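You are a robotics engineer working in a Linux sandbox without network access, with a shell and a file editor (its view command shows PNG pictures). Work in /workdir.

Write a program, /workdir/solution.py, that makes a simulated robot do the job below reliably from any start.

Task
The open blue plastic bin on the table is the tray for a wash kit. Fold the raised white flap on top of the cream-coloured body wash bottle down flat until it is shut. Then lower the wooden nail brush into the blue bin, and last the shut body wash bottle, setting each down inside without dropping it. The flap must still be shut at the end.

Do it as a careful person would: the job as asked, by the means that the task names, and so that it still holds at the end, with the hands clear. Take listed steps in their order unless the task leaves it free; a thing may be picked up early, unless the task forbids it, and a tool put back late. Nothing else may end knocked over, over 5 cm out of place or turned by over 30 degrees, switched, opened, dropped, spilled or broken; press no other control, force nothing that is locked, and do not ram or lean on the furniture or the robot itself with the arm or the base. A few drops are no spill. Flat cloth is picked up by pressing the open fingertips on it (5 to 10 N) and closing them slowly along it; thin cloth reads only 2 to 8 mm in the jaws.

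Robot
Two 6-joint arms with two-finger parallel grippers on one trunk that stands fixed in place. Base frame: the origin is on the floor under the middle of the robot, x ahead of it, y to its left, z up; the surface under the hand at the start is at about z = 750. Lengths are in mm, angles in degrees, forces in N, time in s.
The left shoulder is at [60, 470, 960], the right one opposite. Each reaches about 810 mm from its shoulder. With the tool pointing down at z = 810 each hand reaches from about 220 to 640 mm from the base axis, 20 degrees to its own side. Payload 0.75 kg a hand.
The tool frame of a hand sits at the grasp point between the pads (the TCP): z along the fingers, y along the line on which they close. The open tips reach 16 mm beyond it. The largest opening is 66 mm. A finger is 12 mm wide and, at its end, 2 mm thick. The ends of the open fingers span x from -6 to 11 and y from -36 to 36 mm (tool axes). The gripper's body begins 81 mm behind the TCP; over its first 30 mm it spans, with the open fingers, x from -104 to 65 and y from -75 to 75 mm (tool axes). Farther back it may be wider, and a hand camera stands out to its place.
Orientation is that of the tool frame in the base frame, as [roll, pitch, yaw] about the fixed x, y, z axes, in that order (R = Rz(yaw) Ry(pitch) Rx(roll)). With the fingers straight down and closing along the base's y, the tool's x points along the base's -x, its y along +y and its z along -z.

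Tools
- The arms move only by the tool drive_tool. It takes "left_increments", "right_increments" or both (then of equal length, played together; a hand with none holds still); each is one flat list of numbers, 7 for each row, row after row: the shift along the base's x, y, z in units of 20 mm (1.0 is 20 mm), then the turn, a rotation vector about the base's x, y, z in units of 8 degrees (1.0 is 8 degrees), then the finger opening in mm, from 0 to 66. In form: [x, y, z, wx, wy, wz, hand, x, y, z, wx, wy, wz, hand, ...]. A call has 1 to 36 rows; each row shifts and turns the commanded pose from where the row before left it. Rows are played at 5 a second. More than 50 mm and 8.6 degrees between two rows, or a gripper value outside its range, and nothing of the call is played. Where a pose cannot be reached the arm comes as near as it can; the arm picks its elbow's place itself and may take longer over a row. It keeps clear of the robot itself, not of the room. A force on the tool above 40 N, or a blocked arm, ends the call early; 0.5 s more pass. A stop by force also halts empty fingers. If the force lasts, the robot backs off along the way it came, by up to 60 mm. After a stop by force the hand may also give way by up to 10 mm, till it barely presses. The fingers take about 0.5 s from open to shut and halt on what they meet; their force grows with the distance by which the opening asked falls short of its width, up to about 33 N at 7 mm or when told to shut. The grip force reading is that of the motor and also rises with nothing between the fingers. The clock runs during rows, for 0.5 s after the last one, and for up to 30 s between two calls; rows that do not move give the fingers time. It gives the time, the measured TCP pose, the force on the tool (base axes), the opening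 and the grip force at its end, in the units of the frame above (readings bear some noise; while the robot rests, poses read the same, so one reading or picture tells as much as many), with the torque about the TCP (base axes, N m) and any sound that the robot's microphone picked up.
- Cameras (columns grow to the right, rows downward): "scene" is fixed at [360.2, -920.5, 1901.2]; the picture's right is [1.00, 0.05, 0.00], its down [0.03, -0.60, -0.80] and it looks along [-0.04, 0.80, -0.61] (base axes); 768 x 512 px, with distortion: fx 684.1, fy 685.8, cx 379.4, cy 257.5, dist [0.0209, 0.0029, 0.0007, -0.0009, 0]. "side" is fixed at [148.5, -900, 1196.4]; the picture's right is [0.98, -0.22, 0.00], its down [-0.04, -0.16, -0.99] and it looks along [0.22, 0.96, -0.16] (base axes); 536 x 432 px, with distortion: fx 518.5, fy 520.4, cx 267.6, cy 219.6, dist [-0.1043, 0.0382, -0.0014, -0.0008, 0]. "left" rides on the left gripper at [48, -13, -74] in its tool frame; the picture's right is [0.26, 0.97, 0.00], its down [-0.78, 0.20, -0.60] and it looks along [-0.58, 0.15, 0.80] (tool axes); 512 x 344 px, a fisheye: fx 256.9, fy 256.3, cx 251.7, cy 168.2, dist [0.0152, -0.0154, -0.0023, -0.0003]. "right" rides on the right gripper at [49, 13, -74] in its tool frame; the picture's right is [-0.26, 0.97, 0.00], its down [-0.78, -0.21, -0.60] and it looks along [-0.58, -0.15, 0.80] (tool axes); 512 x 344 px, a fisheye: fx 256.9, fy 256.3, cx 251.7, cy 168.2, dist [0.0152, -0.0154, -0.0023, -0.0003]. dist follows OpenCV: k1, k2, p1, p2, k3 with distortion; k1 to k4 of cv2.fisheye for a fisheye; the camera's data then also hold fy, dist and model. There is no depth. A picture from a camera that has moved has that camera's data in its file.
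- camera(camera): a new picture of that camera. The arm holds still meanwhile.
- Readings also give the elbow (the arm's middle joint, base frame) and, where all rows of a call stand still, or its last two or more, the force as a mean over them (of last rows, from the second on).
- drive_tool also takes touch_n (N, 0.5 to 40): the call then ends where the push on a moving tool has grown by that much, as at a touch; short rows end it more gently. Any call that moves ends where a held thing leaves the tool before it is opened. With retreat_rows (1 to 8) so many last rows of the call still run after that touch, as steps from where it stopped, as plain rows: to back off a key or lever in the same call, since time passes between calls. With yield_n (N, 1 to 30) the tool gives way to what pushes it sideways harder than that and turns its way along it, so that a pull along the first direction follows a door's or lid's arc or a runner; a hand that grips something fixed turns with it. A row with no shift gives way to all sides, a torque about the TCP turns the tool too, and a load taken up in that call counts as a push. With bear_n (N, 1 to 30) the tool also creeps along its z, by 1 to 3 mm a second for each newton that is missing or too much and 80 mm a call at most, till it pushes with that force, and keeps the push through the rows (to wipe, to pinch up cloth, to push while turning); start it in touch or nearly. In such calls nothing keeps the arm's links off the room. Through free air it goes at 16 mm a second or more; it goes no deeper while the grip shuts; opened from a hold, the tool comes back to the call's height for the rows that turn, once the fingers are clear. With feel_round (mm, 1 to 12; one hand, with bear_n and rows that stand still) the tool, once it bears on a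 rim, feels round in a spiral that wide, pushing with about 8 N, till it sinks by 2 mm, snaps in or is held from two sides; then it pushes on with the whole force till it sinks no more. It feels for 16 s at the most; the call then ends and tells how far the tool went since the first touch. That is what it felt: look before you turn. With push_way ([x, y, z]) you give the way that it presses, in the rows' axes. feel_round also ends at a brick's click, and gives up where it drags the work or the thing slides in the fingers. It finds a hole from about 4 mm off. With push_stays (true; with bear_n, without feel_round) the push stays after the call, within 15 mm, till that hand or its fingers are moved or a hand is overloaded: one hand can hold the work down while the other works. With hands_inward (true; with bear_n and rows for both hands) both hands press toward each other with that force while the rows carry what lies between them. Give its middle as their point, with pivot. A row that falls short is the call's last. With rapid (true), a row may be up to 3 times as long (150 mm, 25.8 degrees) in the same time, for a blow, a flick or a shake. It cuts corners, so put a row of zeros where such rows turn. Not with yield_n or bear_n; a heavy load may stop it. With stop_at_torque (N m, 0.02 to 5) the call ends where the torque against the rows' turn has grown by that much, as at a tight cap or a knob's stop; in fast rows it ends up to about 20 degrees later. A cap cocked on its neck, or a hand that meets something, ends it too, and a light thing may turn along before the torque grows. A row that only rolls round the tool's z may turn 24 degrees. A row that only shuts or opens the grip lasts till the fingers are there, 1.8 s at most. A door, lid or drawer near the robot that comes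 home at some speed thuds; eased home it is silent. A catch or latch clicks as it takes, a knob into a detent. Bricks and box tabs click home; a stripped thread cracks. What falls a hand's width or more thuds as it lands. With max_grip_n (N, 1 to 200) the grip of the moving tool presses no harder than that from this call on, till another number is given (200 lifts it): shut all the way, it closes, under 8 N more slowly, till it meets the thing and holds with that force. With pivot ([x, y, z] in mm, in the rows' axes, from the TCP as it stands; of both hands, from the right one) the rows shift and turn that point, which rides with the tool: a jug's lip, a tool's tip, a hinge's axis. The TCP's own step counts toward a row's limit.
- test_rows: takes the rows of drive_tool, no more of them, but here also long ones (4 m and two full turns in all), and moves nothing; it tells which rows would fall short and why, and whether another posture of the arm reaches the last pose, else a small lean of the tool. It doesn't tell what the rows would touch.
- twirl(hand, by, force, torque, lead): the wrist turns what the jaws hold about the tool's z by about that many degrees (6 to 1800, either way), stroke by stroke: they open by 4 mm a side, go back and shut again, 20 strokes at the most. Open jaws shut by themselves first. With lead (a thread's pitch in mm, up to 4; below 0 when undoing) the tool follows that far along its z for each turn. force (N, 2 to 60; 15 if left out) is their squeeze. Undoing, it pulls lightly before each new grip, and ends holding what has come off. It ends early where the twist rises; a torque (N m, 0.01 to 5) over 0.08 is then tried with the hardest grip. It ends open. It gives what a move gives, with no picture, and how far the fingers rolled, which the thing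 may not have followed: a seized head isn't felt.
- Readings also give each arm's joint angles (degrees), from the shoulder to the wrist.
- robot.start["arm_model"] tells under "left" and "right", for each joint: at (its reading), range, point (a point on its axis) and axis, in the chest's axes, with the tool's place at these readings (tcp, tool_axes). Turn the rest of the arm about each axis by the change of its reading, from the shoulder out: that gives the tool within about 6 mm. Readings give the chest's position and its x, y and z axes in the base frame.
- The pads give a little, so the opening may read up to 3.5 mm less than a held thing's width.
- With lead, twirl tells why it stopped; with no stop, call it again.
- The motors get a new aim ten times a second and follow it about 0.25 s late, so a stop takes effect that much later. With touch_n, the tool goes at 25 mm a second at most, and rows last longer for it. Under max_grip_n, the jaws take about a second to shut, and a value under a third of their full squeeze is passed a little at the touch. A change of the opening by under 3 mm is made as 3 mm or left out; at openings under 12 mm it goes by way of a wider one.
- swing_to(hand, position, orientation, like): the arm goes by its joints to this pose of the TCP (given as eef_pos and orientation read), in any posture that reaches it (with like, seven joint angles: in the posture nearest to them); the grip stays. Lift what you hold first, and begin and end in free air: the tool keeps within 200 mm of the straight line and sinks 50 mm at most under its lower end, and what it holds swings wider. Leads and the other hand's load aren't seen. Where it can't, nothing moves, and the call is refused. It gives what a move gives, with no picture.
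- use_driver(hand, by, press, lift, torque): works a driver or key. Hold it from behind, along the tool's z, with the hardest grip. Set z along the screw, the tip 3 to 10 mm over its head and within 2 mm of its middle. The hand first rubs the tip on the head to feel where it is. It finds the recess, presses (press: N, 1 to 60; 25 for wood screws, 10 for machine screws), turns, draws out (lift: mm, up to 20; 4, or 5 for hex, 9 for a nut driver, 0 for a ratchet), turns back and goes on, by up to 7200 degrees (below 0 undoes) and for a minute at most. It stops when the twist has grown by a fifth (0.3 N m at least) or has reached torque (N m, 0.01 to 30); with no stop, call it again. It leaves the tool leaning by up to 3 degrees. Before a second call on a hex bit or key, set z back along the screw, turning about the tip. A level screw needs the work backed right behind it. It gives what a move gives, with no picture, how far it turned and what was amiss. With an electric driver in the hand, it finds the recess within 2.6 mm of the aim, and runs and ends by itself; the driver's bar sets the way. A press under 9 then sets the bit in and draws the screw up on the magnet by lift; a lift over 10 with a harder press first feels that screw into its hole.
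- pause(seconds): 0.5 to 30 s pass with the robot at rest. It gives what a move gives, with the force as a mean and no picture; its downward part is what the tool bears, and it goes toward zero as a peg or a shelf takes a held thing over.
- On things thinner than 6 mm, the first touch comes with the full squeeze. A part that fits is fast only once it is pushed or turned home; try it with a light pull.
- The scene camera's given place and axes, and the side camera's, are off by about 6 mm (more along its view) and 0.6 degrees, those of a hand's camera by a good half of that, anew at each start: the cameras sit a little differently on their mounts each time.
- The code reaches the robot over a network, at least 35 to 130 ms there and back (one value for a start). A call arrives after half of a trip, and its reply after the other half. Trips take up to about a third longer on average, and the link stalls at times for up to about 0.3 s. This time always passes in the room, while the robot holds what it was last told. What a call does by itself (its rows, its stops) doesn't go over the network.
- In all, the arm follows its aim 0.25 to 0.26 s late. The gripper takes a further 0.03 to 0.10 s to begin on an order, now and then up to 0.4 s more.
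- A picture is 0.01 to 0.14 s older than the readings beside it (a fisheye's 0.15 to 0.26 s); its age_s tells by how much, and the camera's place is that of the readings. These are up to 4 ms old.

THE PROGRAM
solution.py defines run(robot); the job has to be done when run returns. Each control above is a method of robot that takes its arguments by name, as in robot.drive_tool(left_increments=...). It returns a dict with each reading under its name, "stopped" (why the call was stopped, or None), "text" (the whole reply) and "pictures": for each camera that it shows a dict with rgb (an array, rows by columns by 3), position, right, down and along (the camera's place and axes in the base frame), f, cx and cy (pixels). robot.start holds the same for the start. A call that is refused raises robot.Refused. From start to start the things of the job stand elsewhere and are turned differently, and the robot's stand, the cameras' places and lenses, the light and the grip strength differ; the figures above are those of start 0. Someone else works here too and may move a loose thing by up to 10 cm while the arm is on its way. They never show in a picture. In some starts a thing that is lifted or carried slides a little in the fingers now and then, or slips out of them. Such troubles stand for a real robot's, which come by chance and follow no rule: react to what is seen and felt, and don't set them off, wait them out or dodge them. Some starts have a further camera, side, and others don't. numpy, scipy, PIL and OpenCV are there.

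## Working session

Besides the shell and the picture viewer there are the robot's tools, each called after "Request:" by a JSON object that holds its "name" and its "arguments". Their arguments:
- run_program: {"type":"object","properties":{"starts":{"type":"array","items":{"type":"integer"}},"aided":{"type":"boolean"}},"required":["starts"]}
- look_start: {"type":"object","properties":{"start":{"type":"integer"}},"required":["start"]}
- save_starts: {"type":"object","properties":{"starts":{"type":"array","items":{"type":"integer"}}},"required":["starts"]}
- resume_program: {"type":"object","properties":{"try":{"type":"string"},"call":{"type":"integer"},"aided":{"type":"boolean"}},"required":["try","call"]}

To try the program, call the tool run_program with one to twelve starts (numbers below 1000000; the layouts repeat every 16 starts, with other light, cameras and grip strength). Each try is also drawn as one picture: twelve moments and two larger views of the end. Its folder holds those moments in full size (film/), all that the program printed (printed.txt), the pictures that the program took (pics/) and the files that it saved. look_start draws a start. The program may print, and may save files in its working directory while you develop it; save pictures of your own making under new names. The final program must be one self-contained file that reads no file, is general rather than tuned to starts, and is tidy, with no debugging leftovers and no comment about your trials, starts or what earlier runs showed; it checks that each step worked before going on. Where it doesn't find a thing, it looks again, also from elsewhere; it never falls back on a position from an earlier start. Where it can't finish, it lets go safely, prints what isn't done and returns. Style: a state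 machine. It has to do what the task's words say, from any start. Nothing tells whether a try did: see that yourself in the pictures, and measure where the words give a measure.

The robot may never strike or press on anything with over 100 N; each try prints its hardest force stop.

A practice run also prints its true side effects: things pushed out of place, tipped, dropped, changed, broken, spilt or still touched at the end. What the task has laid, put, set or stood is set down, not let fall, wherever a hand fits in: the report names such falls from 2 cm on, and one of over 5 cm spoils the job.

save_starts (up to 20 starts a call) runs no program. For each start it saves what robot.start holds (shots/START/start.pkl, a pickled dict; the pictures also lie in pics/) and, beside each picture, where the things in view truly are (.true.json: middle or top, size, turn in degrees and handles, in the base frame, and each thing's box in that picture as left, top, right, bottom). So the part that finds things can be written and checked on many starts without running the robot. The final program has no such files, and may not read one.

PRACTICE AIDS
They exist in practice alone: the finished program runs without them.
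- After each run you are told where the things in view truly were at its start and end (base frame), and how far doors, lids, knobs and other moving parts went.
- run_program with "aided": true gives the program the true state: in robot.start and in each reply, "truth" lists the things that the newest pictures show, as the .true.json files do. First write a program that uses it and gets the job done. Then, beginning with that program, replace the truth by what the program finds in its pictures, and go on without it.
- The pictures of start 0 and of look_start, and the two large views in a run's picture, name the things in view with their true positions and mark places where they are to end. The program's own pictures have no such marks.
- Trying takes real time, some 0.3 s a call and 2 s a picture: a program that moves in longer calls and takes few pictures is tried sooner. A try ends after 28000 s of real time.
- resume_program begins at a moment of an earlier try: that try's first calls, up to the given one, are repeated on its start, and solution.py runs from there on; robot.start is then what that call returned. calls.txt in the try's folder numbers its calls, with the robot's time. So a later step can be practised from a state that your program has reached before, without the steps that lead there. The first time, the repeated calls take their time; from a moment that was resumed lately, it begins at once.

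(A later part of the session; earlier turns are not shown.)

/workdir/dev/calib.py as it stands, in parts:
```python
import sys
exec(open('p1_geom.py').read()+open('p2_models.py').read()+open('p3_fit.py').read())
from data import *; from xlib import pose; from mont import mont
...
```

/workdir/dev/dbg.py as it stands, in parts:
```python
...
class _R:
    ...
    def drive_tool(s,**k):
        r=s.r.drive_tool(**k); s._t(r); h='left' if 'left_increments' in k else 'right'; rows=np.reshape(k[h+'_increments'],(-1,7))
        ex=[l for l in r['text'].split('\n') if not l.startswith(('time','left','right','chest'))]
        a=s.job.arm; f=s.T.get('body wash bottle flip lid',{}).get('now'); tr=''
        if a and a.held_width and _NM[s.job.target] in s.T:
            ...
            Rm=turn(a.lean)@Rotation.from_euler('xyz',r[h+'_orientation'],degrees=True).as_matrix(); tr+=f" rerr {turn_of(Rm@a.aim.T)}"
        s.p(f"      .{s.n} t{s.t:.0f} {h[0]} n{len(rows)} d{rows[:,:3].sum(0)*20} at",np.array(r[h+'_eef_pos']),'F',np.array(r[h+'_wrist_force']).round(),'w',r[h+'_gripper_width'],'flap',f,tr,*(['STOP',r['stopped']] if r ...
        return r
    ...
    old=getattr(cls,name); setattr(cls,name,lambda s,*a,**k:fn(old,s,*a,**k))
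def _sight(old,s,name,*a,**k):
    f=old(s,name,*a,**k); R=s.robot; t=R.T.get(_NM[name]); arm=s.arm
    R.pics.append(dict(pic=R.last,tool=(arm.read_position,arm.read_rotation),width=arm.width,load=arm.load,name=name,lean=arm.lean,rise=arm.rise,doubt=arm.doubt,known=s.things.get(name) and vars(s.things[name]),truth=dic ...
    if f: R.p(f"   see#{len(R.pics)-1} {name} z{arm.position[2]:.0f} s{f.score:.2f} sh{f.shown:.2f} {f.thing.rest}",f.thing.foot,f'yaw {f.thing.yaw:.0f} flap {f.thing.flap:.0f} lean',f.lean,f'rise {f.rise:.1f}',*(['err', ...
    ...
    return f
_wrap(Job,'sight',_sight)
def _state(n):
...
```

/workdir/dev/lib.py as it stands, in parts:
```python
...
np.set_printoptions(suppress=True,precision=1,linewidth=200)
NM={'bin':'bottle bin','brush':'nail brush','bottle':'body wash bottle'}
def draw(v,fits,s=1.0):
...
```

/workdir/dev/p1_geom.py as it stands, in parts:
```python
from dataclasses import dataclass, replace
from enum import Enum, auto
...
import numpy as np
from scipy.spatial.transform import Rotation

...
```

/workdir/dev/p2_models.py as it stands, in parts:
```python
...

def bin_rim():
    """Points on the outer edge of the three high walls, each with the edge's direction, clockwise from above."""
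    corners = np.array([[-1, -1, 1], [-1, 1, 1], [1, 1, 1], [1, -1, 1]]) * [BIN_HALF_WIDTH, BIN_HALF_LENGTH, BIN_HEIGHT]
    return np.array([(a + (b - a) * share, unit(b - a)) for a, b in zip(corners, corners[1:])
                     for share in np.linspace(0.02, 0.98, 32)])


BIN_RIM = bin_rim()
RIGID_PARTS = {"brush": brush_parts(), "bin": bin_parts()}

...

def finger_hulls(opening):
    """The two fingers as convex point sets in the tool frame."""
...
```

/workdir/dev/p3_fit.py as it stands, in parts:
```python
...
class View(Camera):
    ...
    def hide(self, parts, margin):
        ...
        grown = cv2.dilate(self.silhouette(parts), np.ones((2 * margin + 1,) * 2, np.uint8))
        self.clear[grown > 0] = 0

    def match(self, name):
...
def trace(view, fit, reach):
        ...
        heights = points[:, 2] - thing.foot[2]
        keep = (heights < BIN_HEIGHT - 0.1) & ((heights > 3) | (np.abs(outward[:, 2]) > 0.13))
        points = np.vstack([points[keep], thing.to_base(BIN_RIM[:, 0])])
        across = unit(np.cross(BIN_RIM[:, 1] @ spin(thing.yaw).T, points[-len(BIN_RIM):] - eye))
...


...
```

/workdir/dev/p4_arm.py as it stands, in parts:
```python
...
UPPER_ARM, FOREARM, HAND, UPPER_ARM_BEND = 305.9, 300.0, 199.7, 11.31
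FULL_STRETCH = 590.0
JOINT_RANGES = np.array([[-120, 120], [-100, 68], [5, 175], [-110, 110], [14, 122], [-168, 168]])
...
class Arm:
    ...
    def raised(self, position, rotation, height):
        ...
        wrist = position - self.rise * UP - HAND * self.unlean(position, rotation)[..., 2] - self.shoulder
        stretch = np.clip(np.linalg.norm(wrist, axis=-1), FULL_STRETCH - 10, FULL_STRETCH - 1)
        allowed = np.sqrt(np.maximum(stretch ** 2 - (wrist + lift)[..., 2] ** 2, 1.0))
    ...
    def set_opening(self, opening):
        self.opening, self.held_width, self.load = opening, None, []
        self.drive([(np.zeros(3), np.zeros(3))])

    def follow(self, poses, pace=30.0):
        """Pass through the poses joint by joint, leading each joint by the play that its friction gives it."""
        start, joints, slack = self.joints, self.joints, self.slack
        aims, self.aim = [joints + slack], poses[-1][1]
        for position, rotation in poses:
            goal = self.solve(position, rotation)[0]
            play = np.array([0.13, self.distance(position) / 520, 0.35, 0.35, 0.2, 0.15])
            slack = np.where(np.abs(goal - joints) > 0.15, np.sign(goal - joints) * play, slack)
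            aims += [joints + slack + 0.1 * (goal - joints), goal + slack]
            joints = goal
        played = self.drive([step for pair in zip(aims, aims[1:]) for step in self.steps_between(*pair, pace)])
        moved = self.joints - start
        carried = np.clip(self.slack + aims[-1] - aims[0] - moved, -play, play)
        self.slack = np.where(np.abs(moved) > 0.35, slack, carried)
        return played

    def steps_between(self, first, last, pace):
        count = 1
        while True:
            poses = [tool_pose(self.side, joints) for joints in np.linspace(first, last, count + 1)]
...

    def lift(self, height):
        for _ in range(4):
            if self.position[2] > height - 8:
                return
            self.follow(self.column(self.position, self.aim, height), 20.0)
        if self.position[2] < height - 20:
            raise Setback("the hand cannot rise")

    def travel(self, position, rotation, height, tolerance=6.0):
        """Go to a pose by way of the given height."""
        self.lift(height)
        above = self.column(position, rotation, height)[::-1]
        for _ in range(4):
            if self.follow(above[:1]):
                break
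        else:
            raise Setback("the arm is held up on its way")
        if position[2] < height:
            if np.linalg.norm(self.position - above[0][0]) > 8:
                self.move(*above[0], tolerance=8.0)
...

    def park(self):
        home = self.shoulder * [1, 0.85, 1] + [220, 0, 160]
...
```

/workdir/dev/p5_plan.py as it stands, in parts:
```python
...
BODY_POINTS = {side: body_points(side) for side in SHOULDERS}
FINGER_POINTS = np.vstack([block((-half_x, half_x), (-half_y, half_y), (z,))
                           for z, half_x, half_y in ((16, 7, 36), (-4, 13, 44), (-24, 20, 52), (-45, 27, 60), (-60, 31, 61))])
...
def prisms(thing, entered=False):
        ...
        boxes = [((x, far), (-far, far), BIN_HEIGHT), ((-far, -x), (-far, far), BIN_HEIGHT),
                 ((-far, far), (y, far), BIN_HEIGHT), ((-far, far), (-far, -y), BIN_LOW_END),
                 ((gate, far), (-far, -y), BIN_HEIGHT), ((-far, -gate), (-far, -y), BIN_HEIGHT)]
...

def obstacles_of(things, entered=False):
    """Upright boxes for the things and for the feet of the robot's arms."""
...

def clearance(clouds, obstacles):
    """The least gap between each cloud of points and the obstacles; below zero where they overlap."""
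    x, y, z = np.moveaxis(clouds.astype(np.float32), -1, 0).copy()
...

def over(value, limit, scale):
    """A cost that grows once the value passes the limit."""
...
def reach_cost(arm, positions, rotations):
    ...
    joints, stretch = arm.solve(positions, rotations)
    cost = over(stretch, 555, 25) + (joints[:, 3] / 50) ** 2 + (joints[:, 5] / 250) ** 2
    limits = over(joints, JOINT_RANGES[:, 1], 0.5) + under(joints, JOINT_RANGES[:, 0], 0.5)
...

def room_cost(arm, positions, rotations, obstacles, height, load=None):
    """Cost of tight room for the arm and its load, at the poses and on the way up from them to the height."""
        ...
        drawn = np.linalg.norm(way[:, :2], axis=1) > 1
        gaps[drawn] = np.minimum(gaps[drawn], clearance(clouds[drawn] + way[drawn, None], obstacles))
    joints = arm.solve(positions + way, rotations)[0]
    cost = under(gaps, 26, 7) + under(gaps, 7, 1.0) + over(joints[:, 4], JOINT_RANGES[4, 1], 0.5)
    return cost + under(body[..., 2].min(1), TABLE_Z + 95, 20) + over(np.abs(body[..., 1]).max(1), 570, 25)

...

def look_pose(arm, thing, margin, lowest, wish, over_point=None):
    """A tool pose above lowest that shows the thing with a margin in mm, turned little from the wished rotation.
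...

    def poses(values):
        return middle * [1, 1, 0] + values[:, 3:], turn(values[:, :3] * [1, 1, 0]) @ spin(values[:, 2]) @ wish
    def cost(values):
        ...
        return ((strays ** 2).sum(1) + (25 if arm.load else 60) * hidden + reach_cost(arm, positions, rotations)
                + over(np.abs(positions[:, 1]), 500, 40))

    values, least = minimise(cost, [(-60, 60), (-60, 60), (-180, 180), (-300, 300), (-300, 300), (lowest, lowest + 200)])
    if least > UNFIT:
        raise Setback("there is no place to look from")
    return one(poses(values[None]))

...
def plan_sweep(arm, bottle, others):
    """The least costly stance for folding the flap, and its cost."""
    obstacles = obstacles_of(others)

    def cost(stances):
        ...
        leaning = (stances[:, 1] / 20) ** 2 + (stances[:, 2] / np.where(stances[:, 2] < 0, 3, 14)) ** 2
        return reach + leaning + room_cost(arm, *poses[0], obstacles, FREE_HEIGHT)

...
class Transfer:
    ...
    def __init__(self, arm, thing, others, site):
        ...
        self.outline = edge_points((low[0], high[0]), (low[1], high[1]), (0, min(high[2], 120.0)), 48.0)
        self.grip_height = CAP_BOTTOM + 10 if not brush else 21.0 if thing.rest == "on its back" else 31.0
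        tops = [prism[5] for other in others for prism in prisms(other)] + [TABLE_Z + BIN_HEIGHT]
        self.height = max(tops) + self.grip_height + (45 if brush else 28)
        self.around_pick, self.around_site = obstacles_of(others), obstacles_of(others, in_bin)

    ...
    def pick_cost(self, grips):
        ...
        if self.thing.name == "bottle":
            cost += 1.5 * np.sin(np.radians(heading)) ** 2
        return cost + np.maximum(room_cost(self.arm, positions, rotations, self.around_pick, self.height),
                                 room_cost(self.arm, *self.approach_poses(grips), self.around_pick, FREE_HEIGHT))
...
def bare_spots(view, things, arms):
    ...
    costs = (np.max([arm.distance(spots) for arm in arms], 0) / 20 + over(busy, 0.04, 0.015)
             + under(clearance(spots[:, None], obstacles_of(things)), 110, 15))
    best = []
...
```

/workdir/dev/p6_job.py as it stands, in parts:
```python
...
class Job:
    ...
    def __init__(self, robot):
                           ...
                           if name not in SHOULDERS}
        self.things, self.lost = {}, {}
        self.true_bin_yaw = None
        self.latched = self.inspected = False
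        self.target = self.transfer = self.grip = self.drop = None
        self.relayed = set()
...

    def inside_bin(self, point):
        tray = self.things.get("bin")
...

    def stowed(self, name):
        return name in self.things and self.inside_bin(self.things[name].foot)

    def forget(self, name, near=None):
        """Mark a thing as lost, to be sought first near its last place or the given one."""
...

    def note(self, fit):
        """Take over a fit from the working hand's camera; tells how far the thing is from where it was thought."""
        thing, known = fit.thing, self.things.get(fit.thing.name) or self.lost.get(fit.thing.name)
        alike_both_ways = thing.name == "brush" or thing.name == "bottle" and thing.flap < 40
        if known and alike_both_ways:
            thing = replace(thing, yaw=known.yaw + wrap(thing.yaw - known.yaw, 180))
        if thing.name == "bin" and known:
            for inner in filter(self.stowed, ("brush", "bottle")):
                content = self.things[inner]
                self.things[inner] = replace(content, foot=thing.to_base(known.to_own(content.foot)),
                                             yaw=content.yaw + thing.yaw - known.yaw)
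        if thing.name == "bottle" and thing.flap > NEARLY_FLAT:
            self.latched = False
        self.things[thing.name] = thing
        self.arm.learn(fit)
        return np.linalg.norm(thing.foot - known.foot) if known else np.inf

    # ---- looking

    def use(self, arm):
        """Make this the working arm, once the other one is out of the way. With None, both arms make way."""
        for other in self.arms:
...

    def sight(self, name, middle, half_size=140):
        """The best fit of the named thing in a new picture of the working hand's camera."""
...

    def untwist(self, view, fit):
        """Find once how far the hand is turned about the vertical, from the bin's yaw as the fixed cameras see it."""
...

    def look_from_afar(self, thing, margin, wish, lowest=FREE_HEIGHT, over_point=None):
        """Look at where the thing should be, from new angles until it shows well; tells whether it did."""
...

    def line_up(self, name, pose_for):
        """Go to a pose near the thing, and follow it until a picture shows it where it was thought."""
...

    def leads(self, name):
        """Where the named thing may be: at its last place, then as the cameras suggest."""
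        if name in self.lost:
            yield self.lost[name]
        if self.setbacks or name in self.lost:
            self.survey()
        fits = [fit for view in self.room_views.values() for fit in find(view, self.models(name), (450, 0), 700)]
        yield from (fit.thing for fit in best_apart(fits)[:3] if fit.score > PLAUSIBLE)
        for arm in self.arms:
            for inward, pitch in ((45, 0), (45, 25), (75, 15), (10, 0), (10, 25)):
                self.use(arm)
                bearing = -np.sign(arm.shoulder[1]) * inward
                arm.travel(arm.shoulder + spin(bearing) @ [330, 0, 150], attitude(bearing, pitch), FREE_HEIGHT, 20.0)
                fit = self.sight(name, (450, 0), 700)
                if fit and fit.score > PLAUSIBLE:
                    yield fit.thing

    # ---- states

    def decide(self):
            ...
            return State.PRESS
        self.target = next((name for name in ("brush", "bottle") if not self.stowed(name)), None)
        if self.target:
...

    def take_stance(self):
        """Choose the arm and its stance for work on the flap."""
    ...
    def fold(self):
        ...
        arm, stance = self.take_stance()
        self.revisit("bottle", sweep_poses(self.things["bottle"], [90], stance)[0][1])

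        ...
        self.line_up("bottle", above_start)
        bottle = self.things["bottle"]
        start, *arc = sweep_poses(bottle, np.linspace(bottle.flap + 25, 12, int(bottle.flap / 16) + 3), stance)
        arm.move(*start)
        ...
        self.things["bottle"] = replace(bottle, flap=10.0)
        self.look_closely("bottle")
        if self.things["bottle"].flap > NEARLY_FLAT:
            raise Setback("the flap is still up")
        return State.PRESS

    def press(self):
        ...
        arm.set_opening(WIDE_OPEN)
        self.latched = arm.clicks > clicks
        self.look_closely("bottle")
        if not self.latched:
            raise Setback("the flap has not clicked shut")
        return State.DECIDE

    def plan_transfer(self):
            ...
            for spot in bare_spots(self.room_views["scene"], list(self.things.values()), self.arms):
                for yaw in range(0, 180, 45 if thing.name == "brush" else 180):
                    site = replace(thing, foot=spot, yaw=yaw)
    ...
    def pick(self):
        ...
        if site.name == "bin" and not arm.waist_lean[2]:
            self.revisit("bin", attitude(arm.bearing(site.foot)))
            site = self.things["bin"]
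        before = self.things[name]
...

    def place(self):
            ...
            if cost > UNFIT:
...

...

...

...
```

```bash
cd /workdir/dev; cat > t10.py <<'E'
from lib import *
M={}
for n,p,T,s in fixed():
    v=View(p); t=T['bottle bin']; b=Thing('bin',np.array([*t['centre'][:2],750.]),t['yaw'])
    f=track(v,b); g=track(v,replace(f.thing,yaw=f.thing.yaw+180)); M[n]=(f.score,f.score-g.score,wrap(f.thing.yaw-b.yaw))
A=np.array(list(M.values())); np.set_printoptions(precision=2)
print(np.percentile(A,[0,2,5,10,25,50,90,100],axis=0).T); print({k:np.round(v,2) for k,v in M.items() if v[1]<0.015})
E
OMP_NUM_THREADS=1 python3 t10.py
```

```text
[[ 0.2   0.26  0.32  0.46  0.52  0.55  0.62  0.7 ]
 [-0.03 -0.01 -0.    0.01  0.03  0.08  0.14  0.18]
 [-3.93 -1.49 -1.03 -0.64 -0.3  -0.1   0.6   2.5 ]]
{'0scene': array([ 0.53, -0.  , -0.11]), '1side': array([ 0.51,  0.  , -0.3 ]), '3scene': array([0.53, 0.01, 1.33]), '3side': array([0.51, 0.01, 0.88]), '5scene': array([ 0.54,  0.01, -0.1 ]), '17side': array([ 0.53,  0.01, -0.32]), '19scene': array([0.56, 0.01, 0.35]), '19side': array([ 0.52, -0.  ,  0.72]), '22side': array([0.51, 0.01, 0.37]), '23scene': array([0.32, 0.  , 0.52]), '27side': array([ 0.38, -0.01, -0.54]), '28side': array([ 0.44,  0.01, -0.08]), '33side': array([ 0.5 ,  0.01, -0.27]), '35scene': array([0.53, 0.01, 0.07]), '37scene': array([0.51, 0.01, 0.23]), '37side': array([ 0.28, -0.03, -0.1 ]), '39scene': array([ 0.35, -0.01,  0.49]), '45side': array([ 0.55,  0.01, -1.22]), '53scene': array([0.56, 0.  , 0.05]), '56scene': array([ 0.51,  0.01, -0.43]), '57side': array([ 0.55, -0.01,  0.21]), '59side': array([ 0.42, -0.02, -0.2 ])}
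```

```bash
cd /workdir/dev; python3 - <<'E'
def sub(f,a,b):
    s=open(f).read(); assert s.count(a)==1,(f,a,s.count(a)); open(f,'w').write(s.replace(a,b))
def cut(f,a,b,new):
    s=open(f).read(); i=s.index(a); j=s.index(b,i) if b else len(s); open(f,'w').write(s[:i]+new+s[j:])
# ---- models
f='p2_models.py'
cut(f,'def bin_rim():','BIN_RIM =','''def bin_rim():
    """Points on the outer top edge of each wall, each with the edge's direction, clockwise from above."""
    corners = np.array([[-1, -1, 1], [-1, 1, 1], [1, 1, 1], [1, -1, 1]]) * [BIN_HALF_WIDTH, BIN_HALF_LENGTH, BIN_HEIGHT]
    low_end = np.array([[1, -1, 1], [-1, -1, 1]]) * [BIN_HALF_WIDTH - BIN_LIP, BIN_HALF_LENGTH - 1.7, BIN_LOW_END]
    return np.array([(a + (b - a) * share, unit(b - a)) for a, b in [*zip(corners, corners[1:]), low_end]
                     for share in np.linspace(0.02, 0.98, 28)])


''')
sub(f,'''def finger_hulls(''','''def screens(other, thing, eye):
    """The parts of another thing that may hide the thing from the eye."""
    if other.name == "bin" and inside_bin(other, thing.foot):
        xs, ys = (-BIN_HALF_WIDTH, BIN_HALF_WIDTH), (-BIN_HALF_LENGTH, BIN_HALF_LENGTH)
        x, y, _ = other.to_own(eye)
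        walls = [block([np.clip(x, *xs)], ys, (0, BIN_HEIGHT))] * int(abs(x) > xs[1])
        walls += [block(xs, [np.clip(y, *ys)], (0, BIN_HEIGHT if y > 0 else BIN_LOW_END))] * int(abs(y) > ys[1])
        return [other.to_base(wall) for wall in walls]
    if thing.name == "bin" and inside_bin(thing, other.foot):
        return other.parts() if other.name == "bottle" else []
    return other.parts() if np.linalg.norm(other.foot - eye) < np.linalg.norm(thing.foot - eye) else []


def inside_bin(tray, point):
    return bool((np.abs(tray.to_own(point)[:2]) < [BIN_HALF_WIDTH - 8, BIN_HALF_LENGTH - 8]).all())


def finger_hulls(''')
f='p3_fit.py'
sub(f,'''        keep = (heights < BIN_HEIGHT - 0.1) & ((heights > 3) | (np.abs(outward[:, 2]) > 0.13))
''','''        on_rim = (np.abs(heights[:, None] - [BIN_LOW_END, BIN_HEIGHT]) < 0.1).any(1)
        keep = ~on_rim & ((heights > 3) | (np.abs(outward[:, 2]) > 0.13))
''')
sub(f,'''        self.clear[grown > 0] = 0
''','''        self.clear = self.clear * (grown == 0)
''')
# ---- arm
f='p4_arm.py'
sub(f,'FULL_STRETCH = 590.0','EASY_STRETCH, FULL_STRETCH = 562.0, 590.0  # of the wrist from the shoulder')
sub(f,'np.clip(np.linalg.norm(wrist, axis=-1), FULL_STRETCH - 10, FULL_STRETCH - 1)','np.clip(np.linalg.norm(wrist, axis=-1), EASY_STRETCH, FULL_STRETCH - 1)')
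sub(f,'''    def follow(self, poses, pace=30.0):
''','''    def follow(self, poses, pace=30.0):
        """Pass through the poses. Friction alone may stop a stretched arm; it then goes on more slowly."""
        for attempt in range(10):
            before = self.position
            if self.play(poses, 8.0 if attempt else pace):
                return
            stretched = self.solve(self.position, self.rotation)[1] > EASY_STRETCH - 20
            if attempt and not (stretched and np.linalg.norm(self.position - before) > 2):
                break
            left = np.linalg.norm(poses[-1][0] - self.position)
            poses = [pose for pose in poses[:-1] if np.linalg.norm(poses[-1][0] - pose[0]) < left - 10] + poses[-1:]
        raise Setback("the arm is held up")

    def play(self, poses, pace):
''')
sub(f,'''        count = 1
        while True:''','''        count = int(abs(last[2] - first[2]) / (3 if min(first[2], last[2]) < 60 else 12)) + 1
        while True:''')
cut(f,'    def lift(self, height):','    def park(self):','''    def lift(self, height):
        if self.position[2] < height - 8:
            self.follow(self.column(self.position, self.aim, height), 20.0)
        if self.position[2] < height - 25:
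            raise Setback("the hand cannot rise")

    def travel(self, position, rotation, height, tolerance=6.0):
        """Go to a pose by way of the given height."""
        self.lift(height)
        above = self.column(position, rotation, height)[::-1]
        self.follow(above[:1])
        if position[2] < height:
            if np.linalg.norm(self.position - above[0][0]) > 8:
                self.move(*above[0], tolerance=8.0)
            self.follow(above[1:] + [(position, rotation)], 20.0)
        if np.linalg.norm(self.position - position) > tolerance:
            self.move(position, rotation, tolerance)

''')
# ---- plan
f='p5_plan.py'
sub(f,'((-far, far), (y, far), BIN_HEIGHT)','((-far, far), (y - 8, far), BIN_HEIGHT)')
cut(f,'def obstacles_of(','def over(','''class Room:
    """What is known of the room: upright boxes for the things and for the feet of the robot's arms,
    and a zone between the robot and the things that can hold no wall."""

    def __init__(self, things, visited, entered=False):
        feet = [[*shoulder[:2], 0, 70, 70, shoulder[2]] for shoulder in SHOULDERS.values()]
        self.boxes = np.array(feet + [prism for thing in things for prism in prisms(thing, entered)], np.float32)
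        corners = [block((-150, 250), (-570, 570), (0,))] + [part for thing in things + visited for part in thing.parts()]
        self.bounds = ConvexHull(np.vstack(corners)[:, :2]).equations

    def clearance(self, clouds):
        """The least gap between each cloud of points and the boxes; below zero where they overlap."""
        x, y, z = np.moveaxis(clouds.astype(np.float32), -1, 0).copy()
        least = np.full(len(clouds), np.inf)
        for centre_x, centre_y, yaw, half_x, half_y, top in self.boxes:
            cos, sin = np.cos(np.radians(yaw)), np.sin(np.radians(yaw))
            across = np.abs((x - centre_x) * cos + (y - centre_y) * sin) - half_x
            along = np.abs((y - centre_y) * cos - (x - centre_x) * sin) - half_y
            least = np.minimum(least, np.maximum(np.maximum(across, along), z - top).min(-1))
        return least

    def overhang(self, positions, rotations):
        """How far the gripper reaches out of the zone, for each pose."""
        return (posed(GRIPPER_CORNERS, positions, rotations)[..., :2] @ self.bounds[:, :2].T + self.bounds[:, 2]).max((1, 2))


''')
sub(f,'''FINGER_POINTS =''','''GRIPPER_CORNERS = np.array([[0, 0, 16], [0, -75, -90], [0, 75, -90], [65, 0, -80], [-108, 0, -120], [0, 0, -215]], float)
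FINGER_POINTS =''')
sub(f,'over(stretch, 555, 25)','over(stretch, 545, 17)')
sub(f,'def room_cost(arm, positions, rotations, obstacles, height','def room_cost(arm, positions, rotations, room, height')
sub(f,'clearance(clouds, obstacles)\n    for share','room.clearance(clouds)\n    for share')
sub(f,'clearance(clouds[drawn] + way[drawn, None], obstacles)','room.clearance(clouds[drawn] + way[drawn, None])')
sub(f,'over(np.abs(body[..., 1]).max(1), 570, 25)','over(room.overhang(positions, rotations), 50, 30)')
cut(f,'def look_pose(','    def poses(values):','''def look_pose(arm, things, room, margin, lowest, wish, over_point=None):
    """A tool pose above lowest that shows the things with a margin in mm, turned little from the wished rotation.

    With over_point, the hand keeps close above that point.
    """
    clouds = [thing.to_base(BIN_RIM[[0, 27, 56, 83] * 4 + [14, 42, 70], 0]) if thing.name == "bin" else np.vstack(thing.parts())
              for thing in things]
    points = np.vstack([cloud[::len(cloud) // 24 | 1] for cloud in clouds])
    points = points + margin * unit((points - things[0].foot) * [1, 1, 0])
    inside = arm.field_of_view()
    middle, roam = (things[0].foot, 150.0) if over_point is None else (over_point, 60.0)
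    tilt = 6.0 if len(arm.load) > 1 else 22.0  # the bottle is carried about upright

''')
sub(f,'over(np.abs(positions[:, 1]), 500, 40))','over(room.overhang(positions, rotations), 25, 12))')
sub(f,'''    if least > UNFIT:
        raise Setback("there is no place to look from")
''','''    if least > 2 * UNFIT:
        raise Setback("there is no place to look from")
''')
sub(f,'obstacles = obstacles_of(others)','room = Room(others, [bottle])')
sub(f,'*poses[0], obstacles, FREE','*poses[0], room, FREE')
sub(f,'obstacles_of(others), obstacles_of(others, in_bin)','Room(others, [thing]), Room(others, [thing, site], in_bin)')
sub(f,'CAP_BOTTOM + 10 if','CAP_BOTTOM + 12.5 if')
sub(f,'''            cost += 1.5 * np.sin(np.radians(heading)) ** 2
''','''            # The flap's tab would catch in a finger, and a steep grip blinds the camera.
            cost += over(np.abs(wrap(heading + 90, 180)), 10, 14) + over(np.abs(wrap(heading + 90, 180)), 30, 1.5)
            cost += over(pitch, 35, 7) + over(self.arm.solve(positions, rotations)[1], EASY_STRETCH, 4)
''')
sub(f,'''under(clearance(spots[:, None], obstacles_of(things)), 110, 15)''','''under(Room(things, []).clearance(spots[:, None]), 110, 15)''')
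sub('p1_geom.py','from scipy.spatial.transform','from scipy.spatial import ConvexHull\nfrom scipy.spatial.transform')
sub('p1_geom.py','from dataclasses','import copy\nfrom dataclasses')
# ---- job
f='p6_job.py'
sub(f,'''        self.things, self.lost = {}, {}
        self.true_bin_yaw = None
        self.latched = self.inspected = False
''','''        self.view = None
        self.things, self.lost, self.visited = {}, {}, []
        self.latched = False
        self.unchecked = None  # the thing that has been set into the bin but not yet seen there
''')
cut(f,'    def inside_bin(self, point):','    def forget(','''    def stowed(self, name):
        return name in self.things and "bin" in self.things and inside_bin(self.things["bin"], self.things[name].foot)

''')
cut(f,'    def note(self, fit):','    # ---- looking','''    def note(self, fit):
        """Take over a fit from the working hand's camera; tells how far the thing is from where it was thought."""
        thing, known = fit.thing, self.things.get(fit.thing.name) or self.lost.get(fit.thing.name)
        if known and (thing.name == "brush" or thing.name == "bottle" and thing.flap < 40):
            thing = replace(thing, yaw=known.yaw + wrap(thing.yaw - known.yaw, 180))
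        if known and thing.name == "bin":
            turned = wrap(thing.yaw - known.yaw, 180)
            for content in self.others("bin"):
                if inside_bin(known, content.foot):
                    self.things[content.name] = replace(content, yaw=content.yaw + turned,
                                                        foot=thing.foot + spin(turned) @ (content.foot - known.foot))
        if thing.name == "bottle" and thing.flap > NEARLY_FLAT:
            self.latched = False
        shift = np.linalg.norm(thing.foot - known.foot) if known else np.inf
        if shift > 20:
            self.visited.append(thing)
        self.things[thing.name] = thing
        self.arm.learn(fit)
        return shift

''')
cut(f,'    def sight(self, name','    def untwist(','''    def sight(self, expected, trust=0.0, half_size=140):
        """The best fit of a thing in a new picture of the working hand's camera."""
        self.view = self.arm.view()
        return self.identify(expected, trust, half_size)

    def identify(self, expected, trust, half_size=140):
        """The best fit of a thing in the latest picture. A fit within trust mm of the expected place counts more."""
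        name, view = expected.name, copy.copy(self.view)
        for other in self.others(name):
            if not (self.arm.load and other.name == self.target):
                view.hide([as_read(view, view.guess(other), part) for part in screens(other, expected, view.position)], 3)
        flaps = {expected.flap} | ({0.0, 35.0, 70.0} if name == "bottle" and expected.flap < 100 else set())
        fits = [track(view, replace(expected, flap=flap)) for flap in flaps]
        if not self.arm.load:
            fits += [replace(fit, score=fit.score - 0.03) for fit in find(view, self.models(name), expected.foot, half_size)[:1]]
        fit = max(fits, key=lambda fit: fit.score)
        if name == "bin":
            reverse = track(view, replace(fit.thing, yaw=wrap(fit.thing.yaw + 180)))
            fit = reverse if reverse.score > fit.score + 0.02 * (name in self.things) else fit
            if fit.score > SURE and fit.shown > 0.6:
                fit = self.untwist(view, fit)
        as_expected = np.linalg.norm(fit.thing.foot - expected.foot) < trust and not self.arm.load
        return replace(fit, score=fit.score + 0.17 * as_expected)

''')
cut(f,'    def look_from_afar(','    def line_up(','''    def look_from_afar(self, thing, trust, margin, wish, lowest=FREE_HEIGHT, over_point=None, also=()):
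        """The fit of a thing where it should be, sought from new angles until it shows well; or None."""
        room = Room([], self.visited + [thing] * (trust > 0))
        for attempt, swing in enumerate((0, 40, -40)):
            pose = look_pose(self.arm, [thing, *also], room, margin + 20 * attempt, lowest, spin(swing) @ wish, over_point)
            self.arm.travel(*pose, lowest, tolerance=15.0)
            fit = self.sight(thing, trust)
            if fit.score > SURE and fit.shown > (0.2 if self.arm.load else 0.5):
                return fit
            if fit.score > PLAUSIBLE + 0.1 and np.linalg.norm(fit.thing.foot - thing.foot) > trust:
                thing, trust = fit.thing, 0.0
            elif fit.score < PLAUSIBLE and (attempt or not trust):
                break
        return None

    def revisit(self, name, wish, **options):
        """Look at a known thing again, and once more if it has moved; tells whether it was seen at rest."""
        for _ in range(3):
            fit = self.look_from_afar(self.things[name], 25.0, 0 if self.arm.load else 12, wish, **options)
            if not fit:
                break
            if self.note(fit) < 20:
                return True
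        return False

    def confirm(self, name, wish, **options):
        if not self.revisit(name, wish, **options):
            self.forget(name)
            raise Setback(f"the {name} is not where it was")

    def unmoved(self, thing):
        """Whether a fixed camera shows the thing just as it did before."""
        for name, before in self.room_views.items():
            old, new = track(before, thing), track(View(self.robot.camera(camera=name)["pictures"][name]), thing)
            if min(old.score, new.score) > SURE - 0.1 and np.linalg.norm(new.thing.foot - old.thing.foot) < 8:
                return np.linalg.norm(new.thing.foot - thing.foot) < 45
        return False

    def look_closely(self, name):
        """Look from where the hand is; tells how far the thing is from where it was thought."""
        fit = self.sight(self.things[name], 15.0)
        if fit.score < SURE:
            raise Setback(f"the {name} does not show from close by")
        return self.note(fit)

''')
cut(f,'    def leads(self, name):','    # ---- states','''    def leads(self, name):
        """Fits of the named thing that are worth a closer look: its last place, then what the cameras suggest."""
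        if name in self.lost:
            yield Fit(self.lost[name], np.zeros(3))
        if self.setbacks:
            self.survey()
        fits = [fit for view in self.room_views.values() for fit in find(view, self.models(name), (450, 0), 700)]
        yield from (fit for fit in best_apart(fits)[:3] if fit.score > PLAUSIBLE)
        for arm in self.arms:
            for inward, pitch in ((50, 10), (50, 35), (80, 25), (15, 10), (15, 35)):
                self.use(arm)
                bearing = -np.sign(arm.shoulder[1]) * inward
                position = arm.shoulder + spin(bearing) @ [220 + inward + 2 * pitch, 0, 130]
                arm.travel(position, attitude(bearing, pitch), FREE_HEIGHT, 20.0)
                yield from (fit for fit in find(arm.view(), self.models(name), (450, 0), 700)[:1] if fit.score > PLAUSIBLE + 0.1)

''')
cut(f,'''        self.target = next((name for name in ("brush", "bottle") if not self.stowed''','    def take_stance(','''        if self.unchecked:
            return State.INSPECT
        self.target = next((name for name in ("brush", "bottle") if not self.stowed(name)), None)
        if self.target:
            return State.PICK
        self.use(None)
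        return State.END

    def search(self):
        name = self.target
        for lead in self.leads(name):
            foot = lead.thing.foot
            self.use(min(self.arms, key=lambda arm: arm.distance(foot) - 60 * (arm is self.arm)))
            fit = self.look_from_afar(lead.thing, 45.0 * (lead.score > SURE), 45, attitude(self.arm.bearing(foot)))
            if fit:
                self.note(fit)
                return State.DECIDE
        if name != "bin" and name in self.lost and "bin" in self.things and inside_bin(self.things["bin"], self.lost[name].foot):
            print(f"The {name} was left in the bin and shows nowhere else.")
            self.things[name] = self.lost[name]
            return State.DECIDE
        self.setbacks += 4
        raise Setback(f"the {name} is not found")

''')
sub(f,'self.revisit("bottle", sweep_poses','self.confirm("bottle", sweep_poses')
sub(f,'''        bottle = self.things["bottle"]
        start, *arc''','''        bottle, clicks = self.things["bottle"], arm.clicks
        start, *arc''')
sub(f,'''        self.look_closely("bottle")
        if self.things["bottle"].flap > NEARLY_FLAT:
            raise Setback("the flap is still up")
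        return State.PRESS''','''        self.latched = arm.clicks > clicks
        self.look_closely("bottle")
        if self.things["bottle"].flap > NEARLY_FLAT:
            raise Setback("the flap is still up")
        return State.DECIDE''')
sub(f,'''        self.look_closely("bottle")
        if not self.latched:''','''        self.look_closely("bottle")
        self.latched |= pushed > 28 and self.things["bottle"].flap < 4
        if not self.latched:''')
sub(f,'for yaw in range(0, 180, 45 if thing.name == "brush" else 180):','for yaw in range(0, 180, 45):')
sub(f,'self.revisit("bin", attitude(arm.bearing(site.foot)))','self.confirm("bin", attitude(arm.bearing(site.foot)))')
sub(f,'self.revisit(name, one(self.transfer.pick_poses','self.confirm(name, one(self.transfer.pick_poses')
cut(f,'    def place(self):','    def recover(','''    def place(self):
        arm, name = self.arm, self.target
        if self.transfer.site.name == "bin":
            position, rotation = one(self.transfer.drop_poses(self.grip[None], self.drop[None]))
            if not (self.revisit("bin", rotation, lowest=self.transfer.height, over_point=position)
                    or self.unmoved(self.things["bin"])):
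                self.forget("bin")
                raise Setback("the bin is not where it was")
            transfer = Transfer(arm, self.transfer.thing, self.others(name), self.things["bin"])
            drop, cost = transfer.plan_drop(self.grip, self.drop)
            if cost > UNFIT:
                raise Setback(f"there is no room for the {name}")
            self.set_down(transfer, drop, 14.0)
            self.unchecked = name
        else:
            self.relayed.add(name)
            self.set_down(self.transfer, self.drop, 14.0)
        return State.DECIDE

    def set_down(self, transfer, drop, highest):
        """Lower the held thing until a support is felt, at most highest mm too early; then let go and draw back."""
        arm, name = self.arm, self.target
        position, rotation = one(transfer.drop_poses(self.grip[None], drop[None]))
        arm.travel(arm.raised(position, rotation, position[2] + 45), rotation, transfer.height, tolerance=4.0)
        arm.move(arm.raised(position, rotation, position[2] + 22), rotation, tolerance=3.0)
        pushed = arm.press_down(42.0, 5.0)
        if pushed < 5 or arm.position[2] > position[2] + highest:
            raise Setback(f"the {name} does not come to rest where it should")
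        arm.shift(pushed * UP)
        arm.set_opening(WIDE_OPEN if name == "bottle" else min(arm.width + 20, WIDE_OPEN))
        self.things[name] = transfer.dropped(drop)
        arm.lift(FREE_HEIGHT)
        arm.set_opening(WIDE_OPEN)

    def inspect(self):
        """See the thing that was last set into the bin rest there."""
        name, self.unchecked = self.unchecked, None
        for swing in (0, 70, -70):
            wish = attitude(self.arm.bearing(self.things["bin"].foot) + swing)
            self.confirm("bin", wish, also=[self.things[name]])
            fit = self.identify(self.things[name], 30.0)
            if fit.score > SURE:
                self.note(fit)
                return State.DECIDE
        self.forget(name)
        raise Setback(f"the {name} does not show in the bin")

''')
sub(f,'''                self.set_down(Transfer(arm, thing, self.others(thing.name), thing), np.array([0, 0, 0, self.grip[3], 0]))''','''                back = Transfer(arm, thing, self.others(thing.name), thing)
                self.set_down(back, np.array([0, 0, 0, self.grip[3], 0]), np.inf)''')
sub('p4_arm.py','''        self.opening, self.held_width, self.load = opening, None, []
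        self.drive([(np.zeros(3), np.zeros(3))])''','''        changed = opening != self.opening
        self.opening, self.held_width, self.load = opening, None, []
        if changed:
            self.drive([(np.zeros(3), np.zeros(3))])''')
# ---- dbg
f='dbg.py'
sub(f,'def _sight(old,s,name,*a,**k):\n    f=old(s,name,*a,**k);','def _sight(old,s,exp,*a,**k):\n    name=exp.name; f=old(s,exp,*a,**k);')
sub(f,"_wrap(Job,'sight',_sight)","_wrap(Job,'identify',_sight)")
sub(f,"known=s.things.get(name) and vars(s.things[name])","known=vars(exp),things={k:vars(t) for k,t in s.things.items()}")
sub(f,"ex=[l for l in r['text'].split('\\n') if not l.startswith(('time','left','right','chest'))]","ex=[l[:60] for l in r['text'].split('\\n') if not l.startswith(('time','left','right','chest','stop'))]")
sub(f,"['STOP',r['stopped']]","['STOP',r['stopped'][11:90]]")
sub(f,"""tr+=f" rerr {turn_of(Rm@a.aim.T)}\"""","""tr+=f" rerr {np.linalg.norm(turn_of(Rm@a.aim.T)):.1f} s{joints_for(h,np.array(r[h+'_eef_pos']),turn(-a.lean)@Rm)[1]:.0f}\"""")
E
sed -i 's/p,R=look_pose(a,t,45,/p,R=look_pose(a,[t],Room([],[t]),45,/; s/look_pose(a,th\[.bin.\],0,/look_pose(a,[th["bin"]],Room([],list(th.values())),0,/' t5.py
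sed -i 's/clearance(cl,tr.around_site)/tr.around_site.clearance(cl)/' t3.py
sed -i 's/sorted(range(60),key=lambda i:(i%16,i))/range(16)/; s/+(f. {gap(tr,g,d)\[:6\]}. if c>8 else ..)/+f" {gap(tr,g,d)} p{g[1]:.0f} r{g[3]:.0f}\/{d[3]:.0f}"/' t4.py
python3 build.py dbg; OMP_NUM_THREADS=1 python3 t4.py | sed 's/bin(.*sw/sw/'; OMP_NUM_THREADS=1 python3 t5.py 9 0 8
```

```text
1567 lines
 0 sw 0 | l 3 gap 18 d 547/317 p0 r-2/0 | l 0 gap 26 d 449/292 p0 r0/0
 1 sw 0 | l 4 gap 20 d 507/292 p-4 r-7/0 | l 0 gap 26 d 461/308 p0 r0/0
 2 sw 0 | l 38 gap 7 d 587/574 p15 r22/-9 | l 26 gap 18 d 566/500 p61 r0/0
 3 sw 1 | l 9 gap 16 d 574/433 p9 r-7/0 | l 0 gap 26 d 535/481 p0 r0/0
 4 sw 0 | l 5 gap 16 d 559/531 p6 r13/-4 | l 0 gap 25 d 449/546 p14 r0/0
 5 sw 0 | l 3 gap 21 d 524/475 p-1 r-4/-1 | l 0 gap 26 d 437/545 p4 r0/0
 6 sw 0 | l 2 gap 18 d 539/259 p1 r1/-2 | l 0 gap 26 d 346/343 p0 r0/0
 7 sw 0 | l 7 gap 19 d 566/298 p-10 r7/3 | l 0 gap 26 d 429/295 p0 r0/0
 8 sw 0 | l 2 gap 18 d 547/349 p1 r-1/2 | l 0 gap 28 d 435/391 p0 r0/0
 9 sw 0 | r 6025 gap -52 d 312/629 p45 r-23/20 ideal 20 gap 9  | l 2 gap 25 d 522/524 p32 r0/0
10 sw 0 | l 3 gap 16 d 552/292 p7 r1/-4 | l 0 gap 26 d 465/376 p0 r0/0
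11 sw 0 | l 6 gap 19 d 568/389 p-1 r-15/-0 | l 0 gap 26 d 482/377 p0 r0/0
12 sw 0 | r 23 gap 10 d 462/586 p20 r6/-22 | r 3 gap 24 d 515/526 p37 r0/0
13 sw 0 | l 3 gap 20 d 529/390 p-3 r0/-0 | l 0 gap 26 d 468/421 p0 r0/0
14 sw 0 | l 20 gap 12 d 586/282 p26 r-16/11 | l 0 gap 26 d 441/320 p0 r0/0
15 sw 0 | l 14 gap 21 d 586/492 p-10 r-17/0 | l 0 gap 26 d 359/454 p0 r0/0
9 spots [array([400.,   0., 750.]), array([460.,   0., 750.])]
  look bin [-204.    9.  272.] [  0. -11.   8.] 0.1
  look brush [-56. -21. 267.] [-0.  0.  1.] 0.0
  look bottle [-50.  84. 283.] [ 2.  2. -3.] 0.1
  held bottle cost 2 [-187.   -3.  173.] [ -3.   4. -28.] corners [[ 4. 10. 28. 11.]]
0 spots [array([440., 180., 750.]), array([500., 200., 750.])]
  look bin [-172.  -93.  281.] [18.  5. 22.] 0.0
  look brush [-59.  20. 268.] [-5. -4. -1.] 0.0
  look bottle [-32.  28. 274.] [2. 1. 1.] 0.0
  held brush cost 3 [  2.  42. 262.] [21. 23. 13.] corners [[12. -5. 13. 10.]]
  held bottle cost 0 [ -70. -102.  158.] [ -6.  -2. -16.] corners [[-46.  17.  12.  10.]]
8 spots [array([360., 240., 750.]), array([320., 280., 750.])]
  look bin [-102. -118.  305.] [ 13.  -4. -22.] 0.0
  look brush [-39.  73. 268.] [ 1.  1. -1.] 0.0
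  look bottle [-34.  46. 271.] [ 1.  2. -3.] 0.1
  held brush cost 2 [-29. -55. 240.] [-4. -9. -3.] corners [[ 16.  21.  17. -59.]]
  held bottle cost 0 [-30.  23. 194.] [-1.  1. -4.] corners [[ 16. -10.  17.   3.]]
```

```bash
cd /workdir/dev; wc -l p*.py dbg.py ../solution.py; ls /workdir; ls /workdir/runs 2>/dev/null | tail
```

```text
    92 p1_geom.py
   136 p2_models.py
   279 p3_fit.py
   253 p4_arm.py
   304 p5_plan.py
   444 p6_job.py
    59 dbg.py
  1567 ../solution.py
  3134 total
dev
pics
runs
shots
solution.py
start0
005_start3
006_start12
006_start2
006_start4
006_start9
009_start3
010_start0
010_start12
010_start2
010_start9
```

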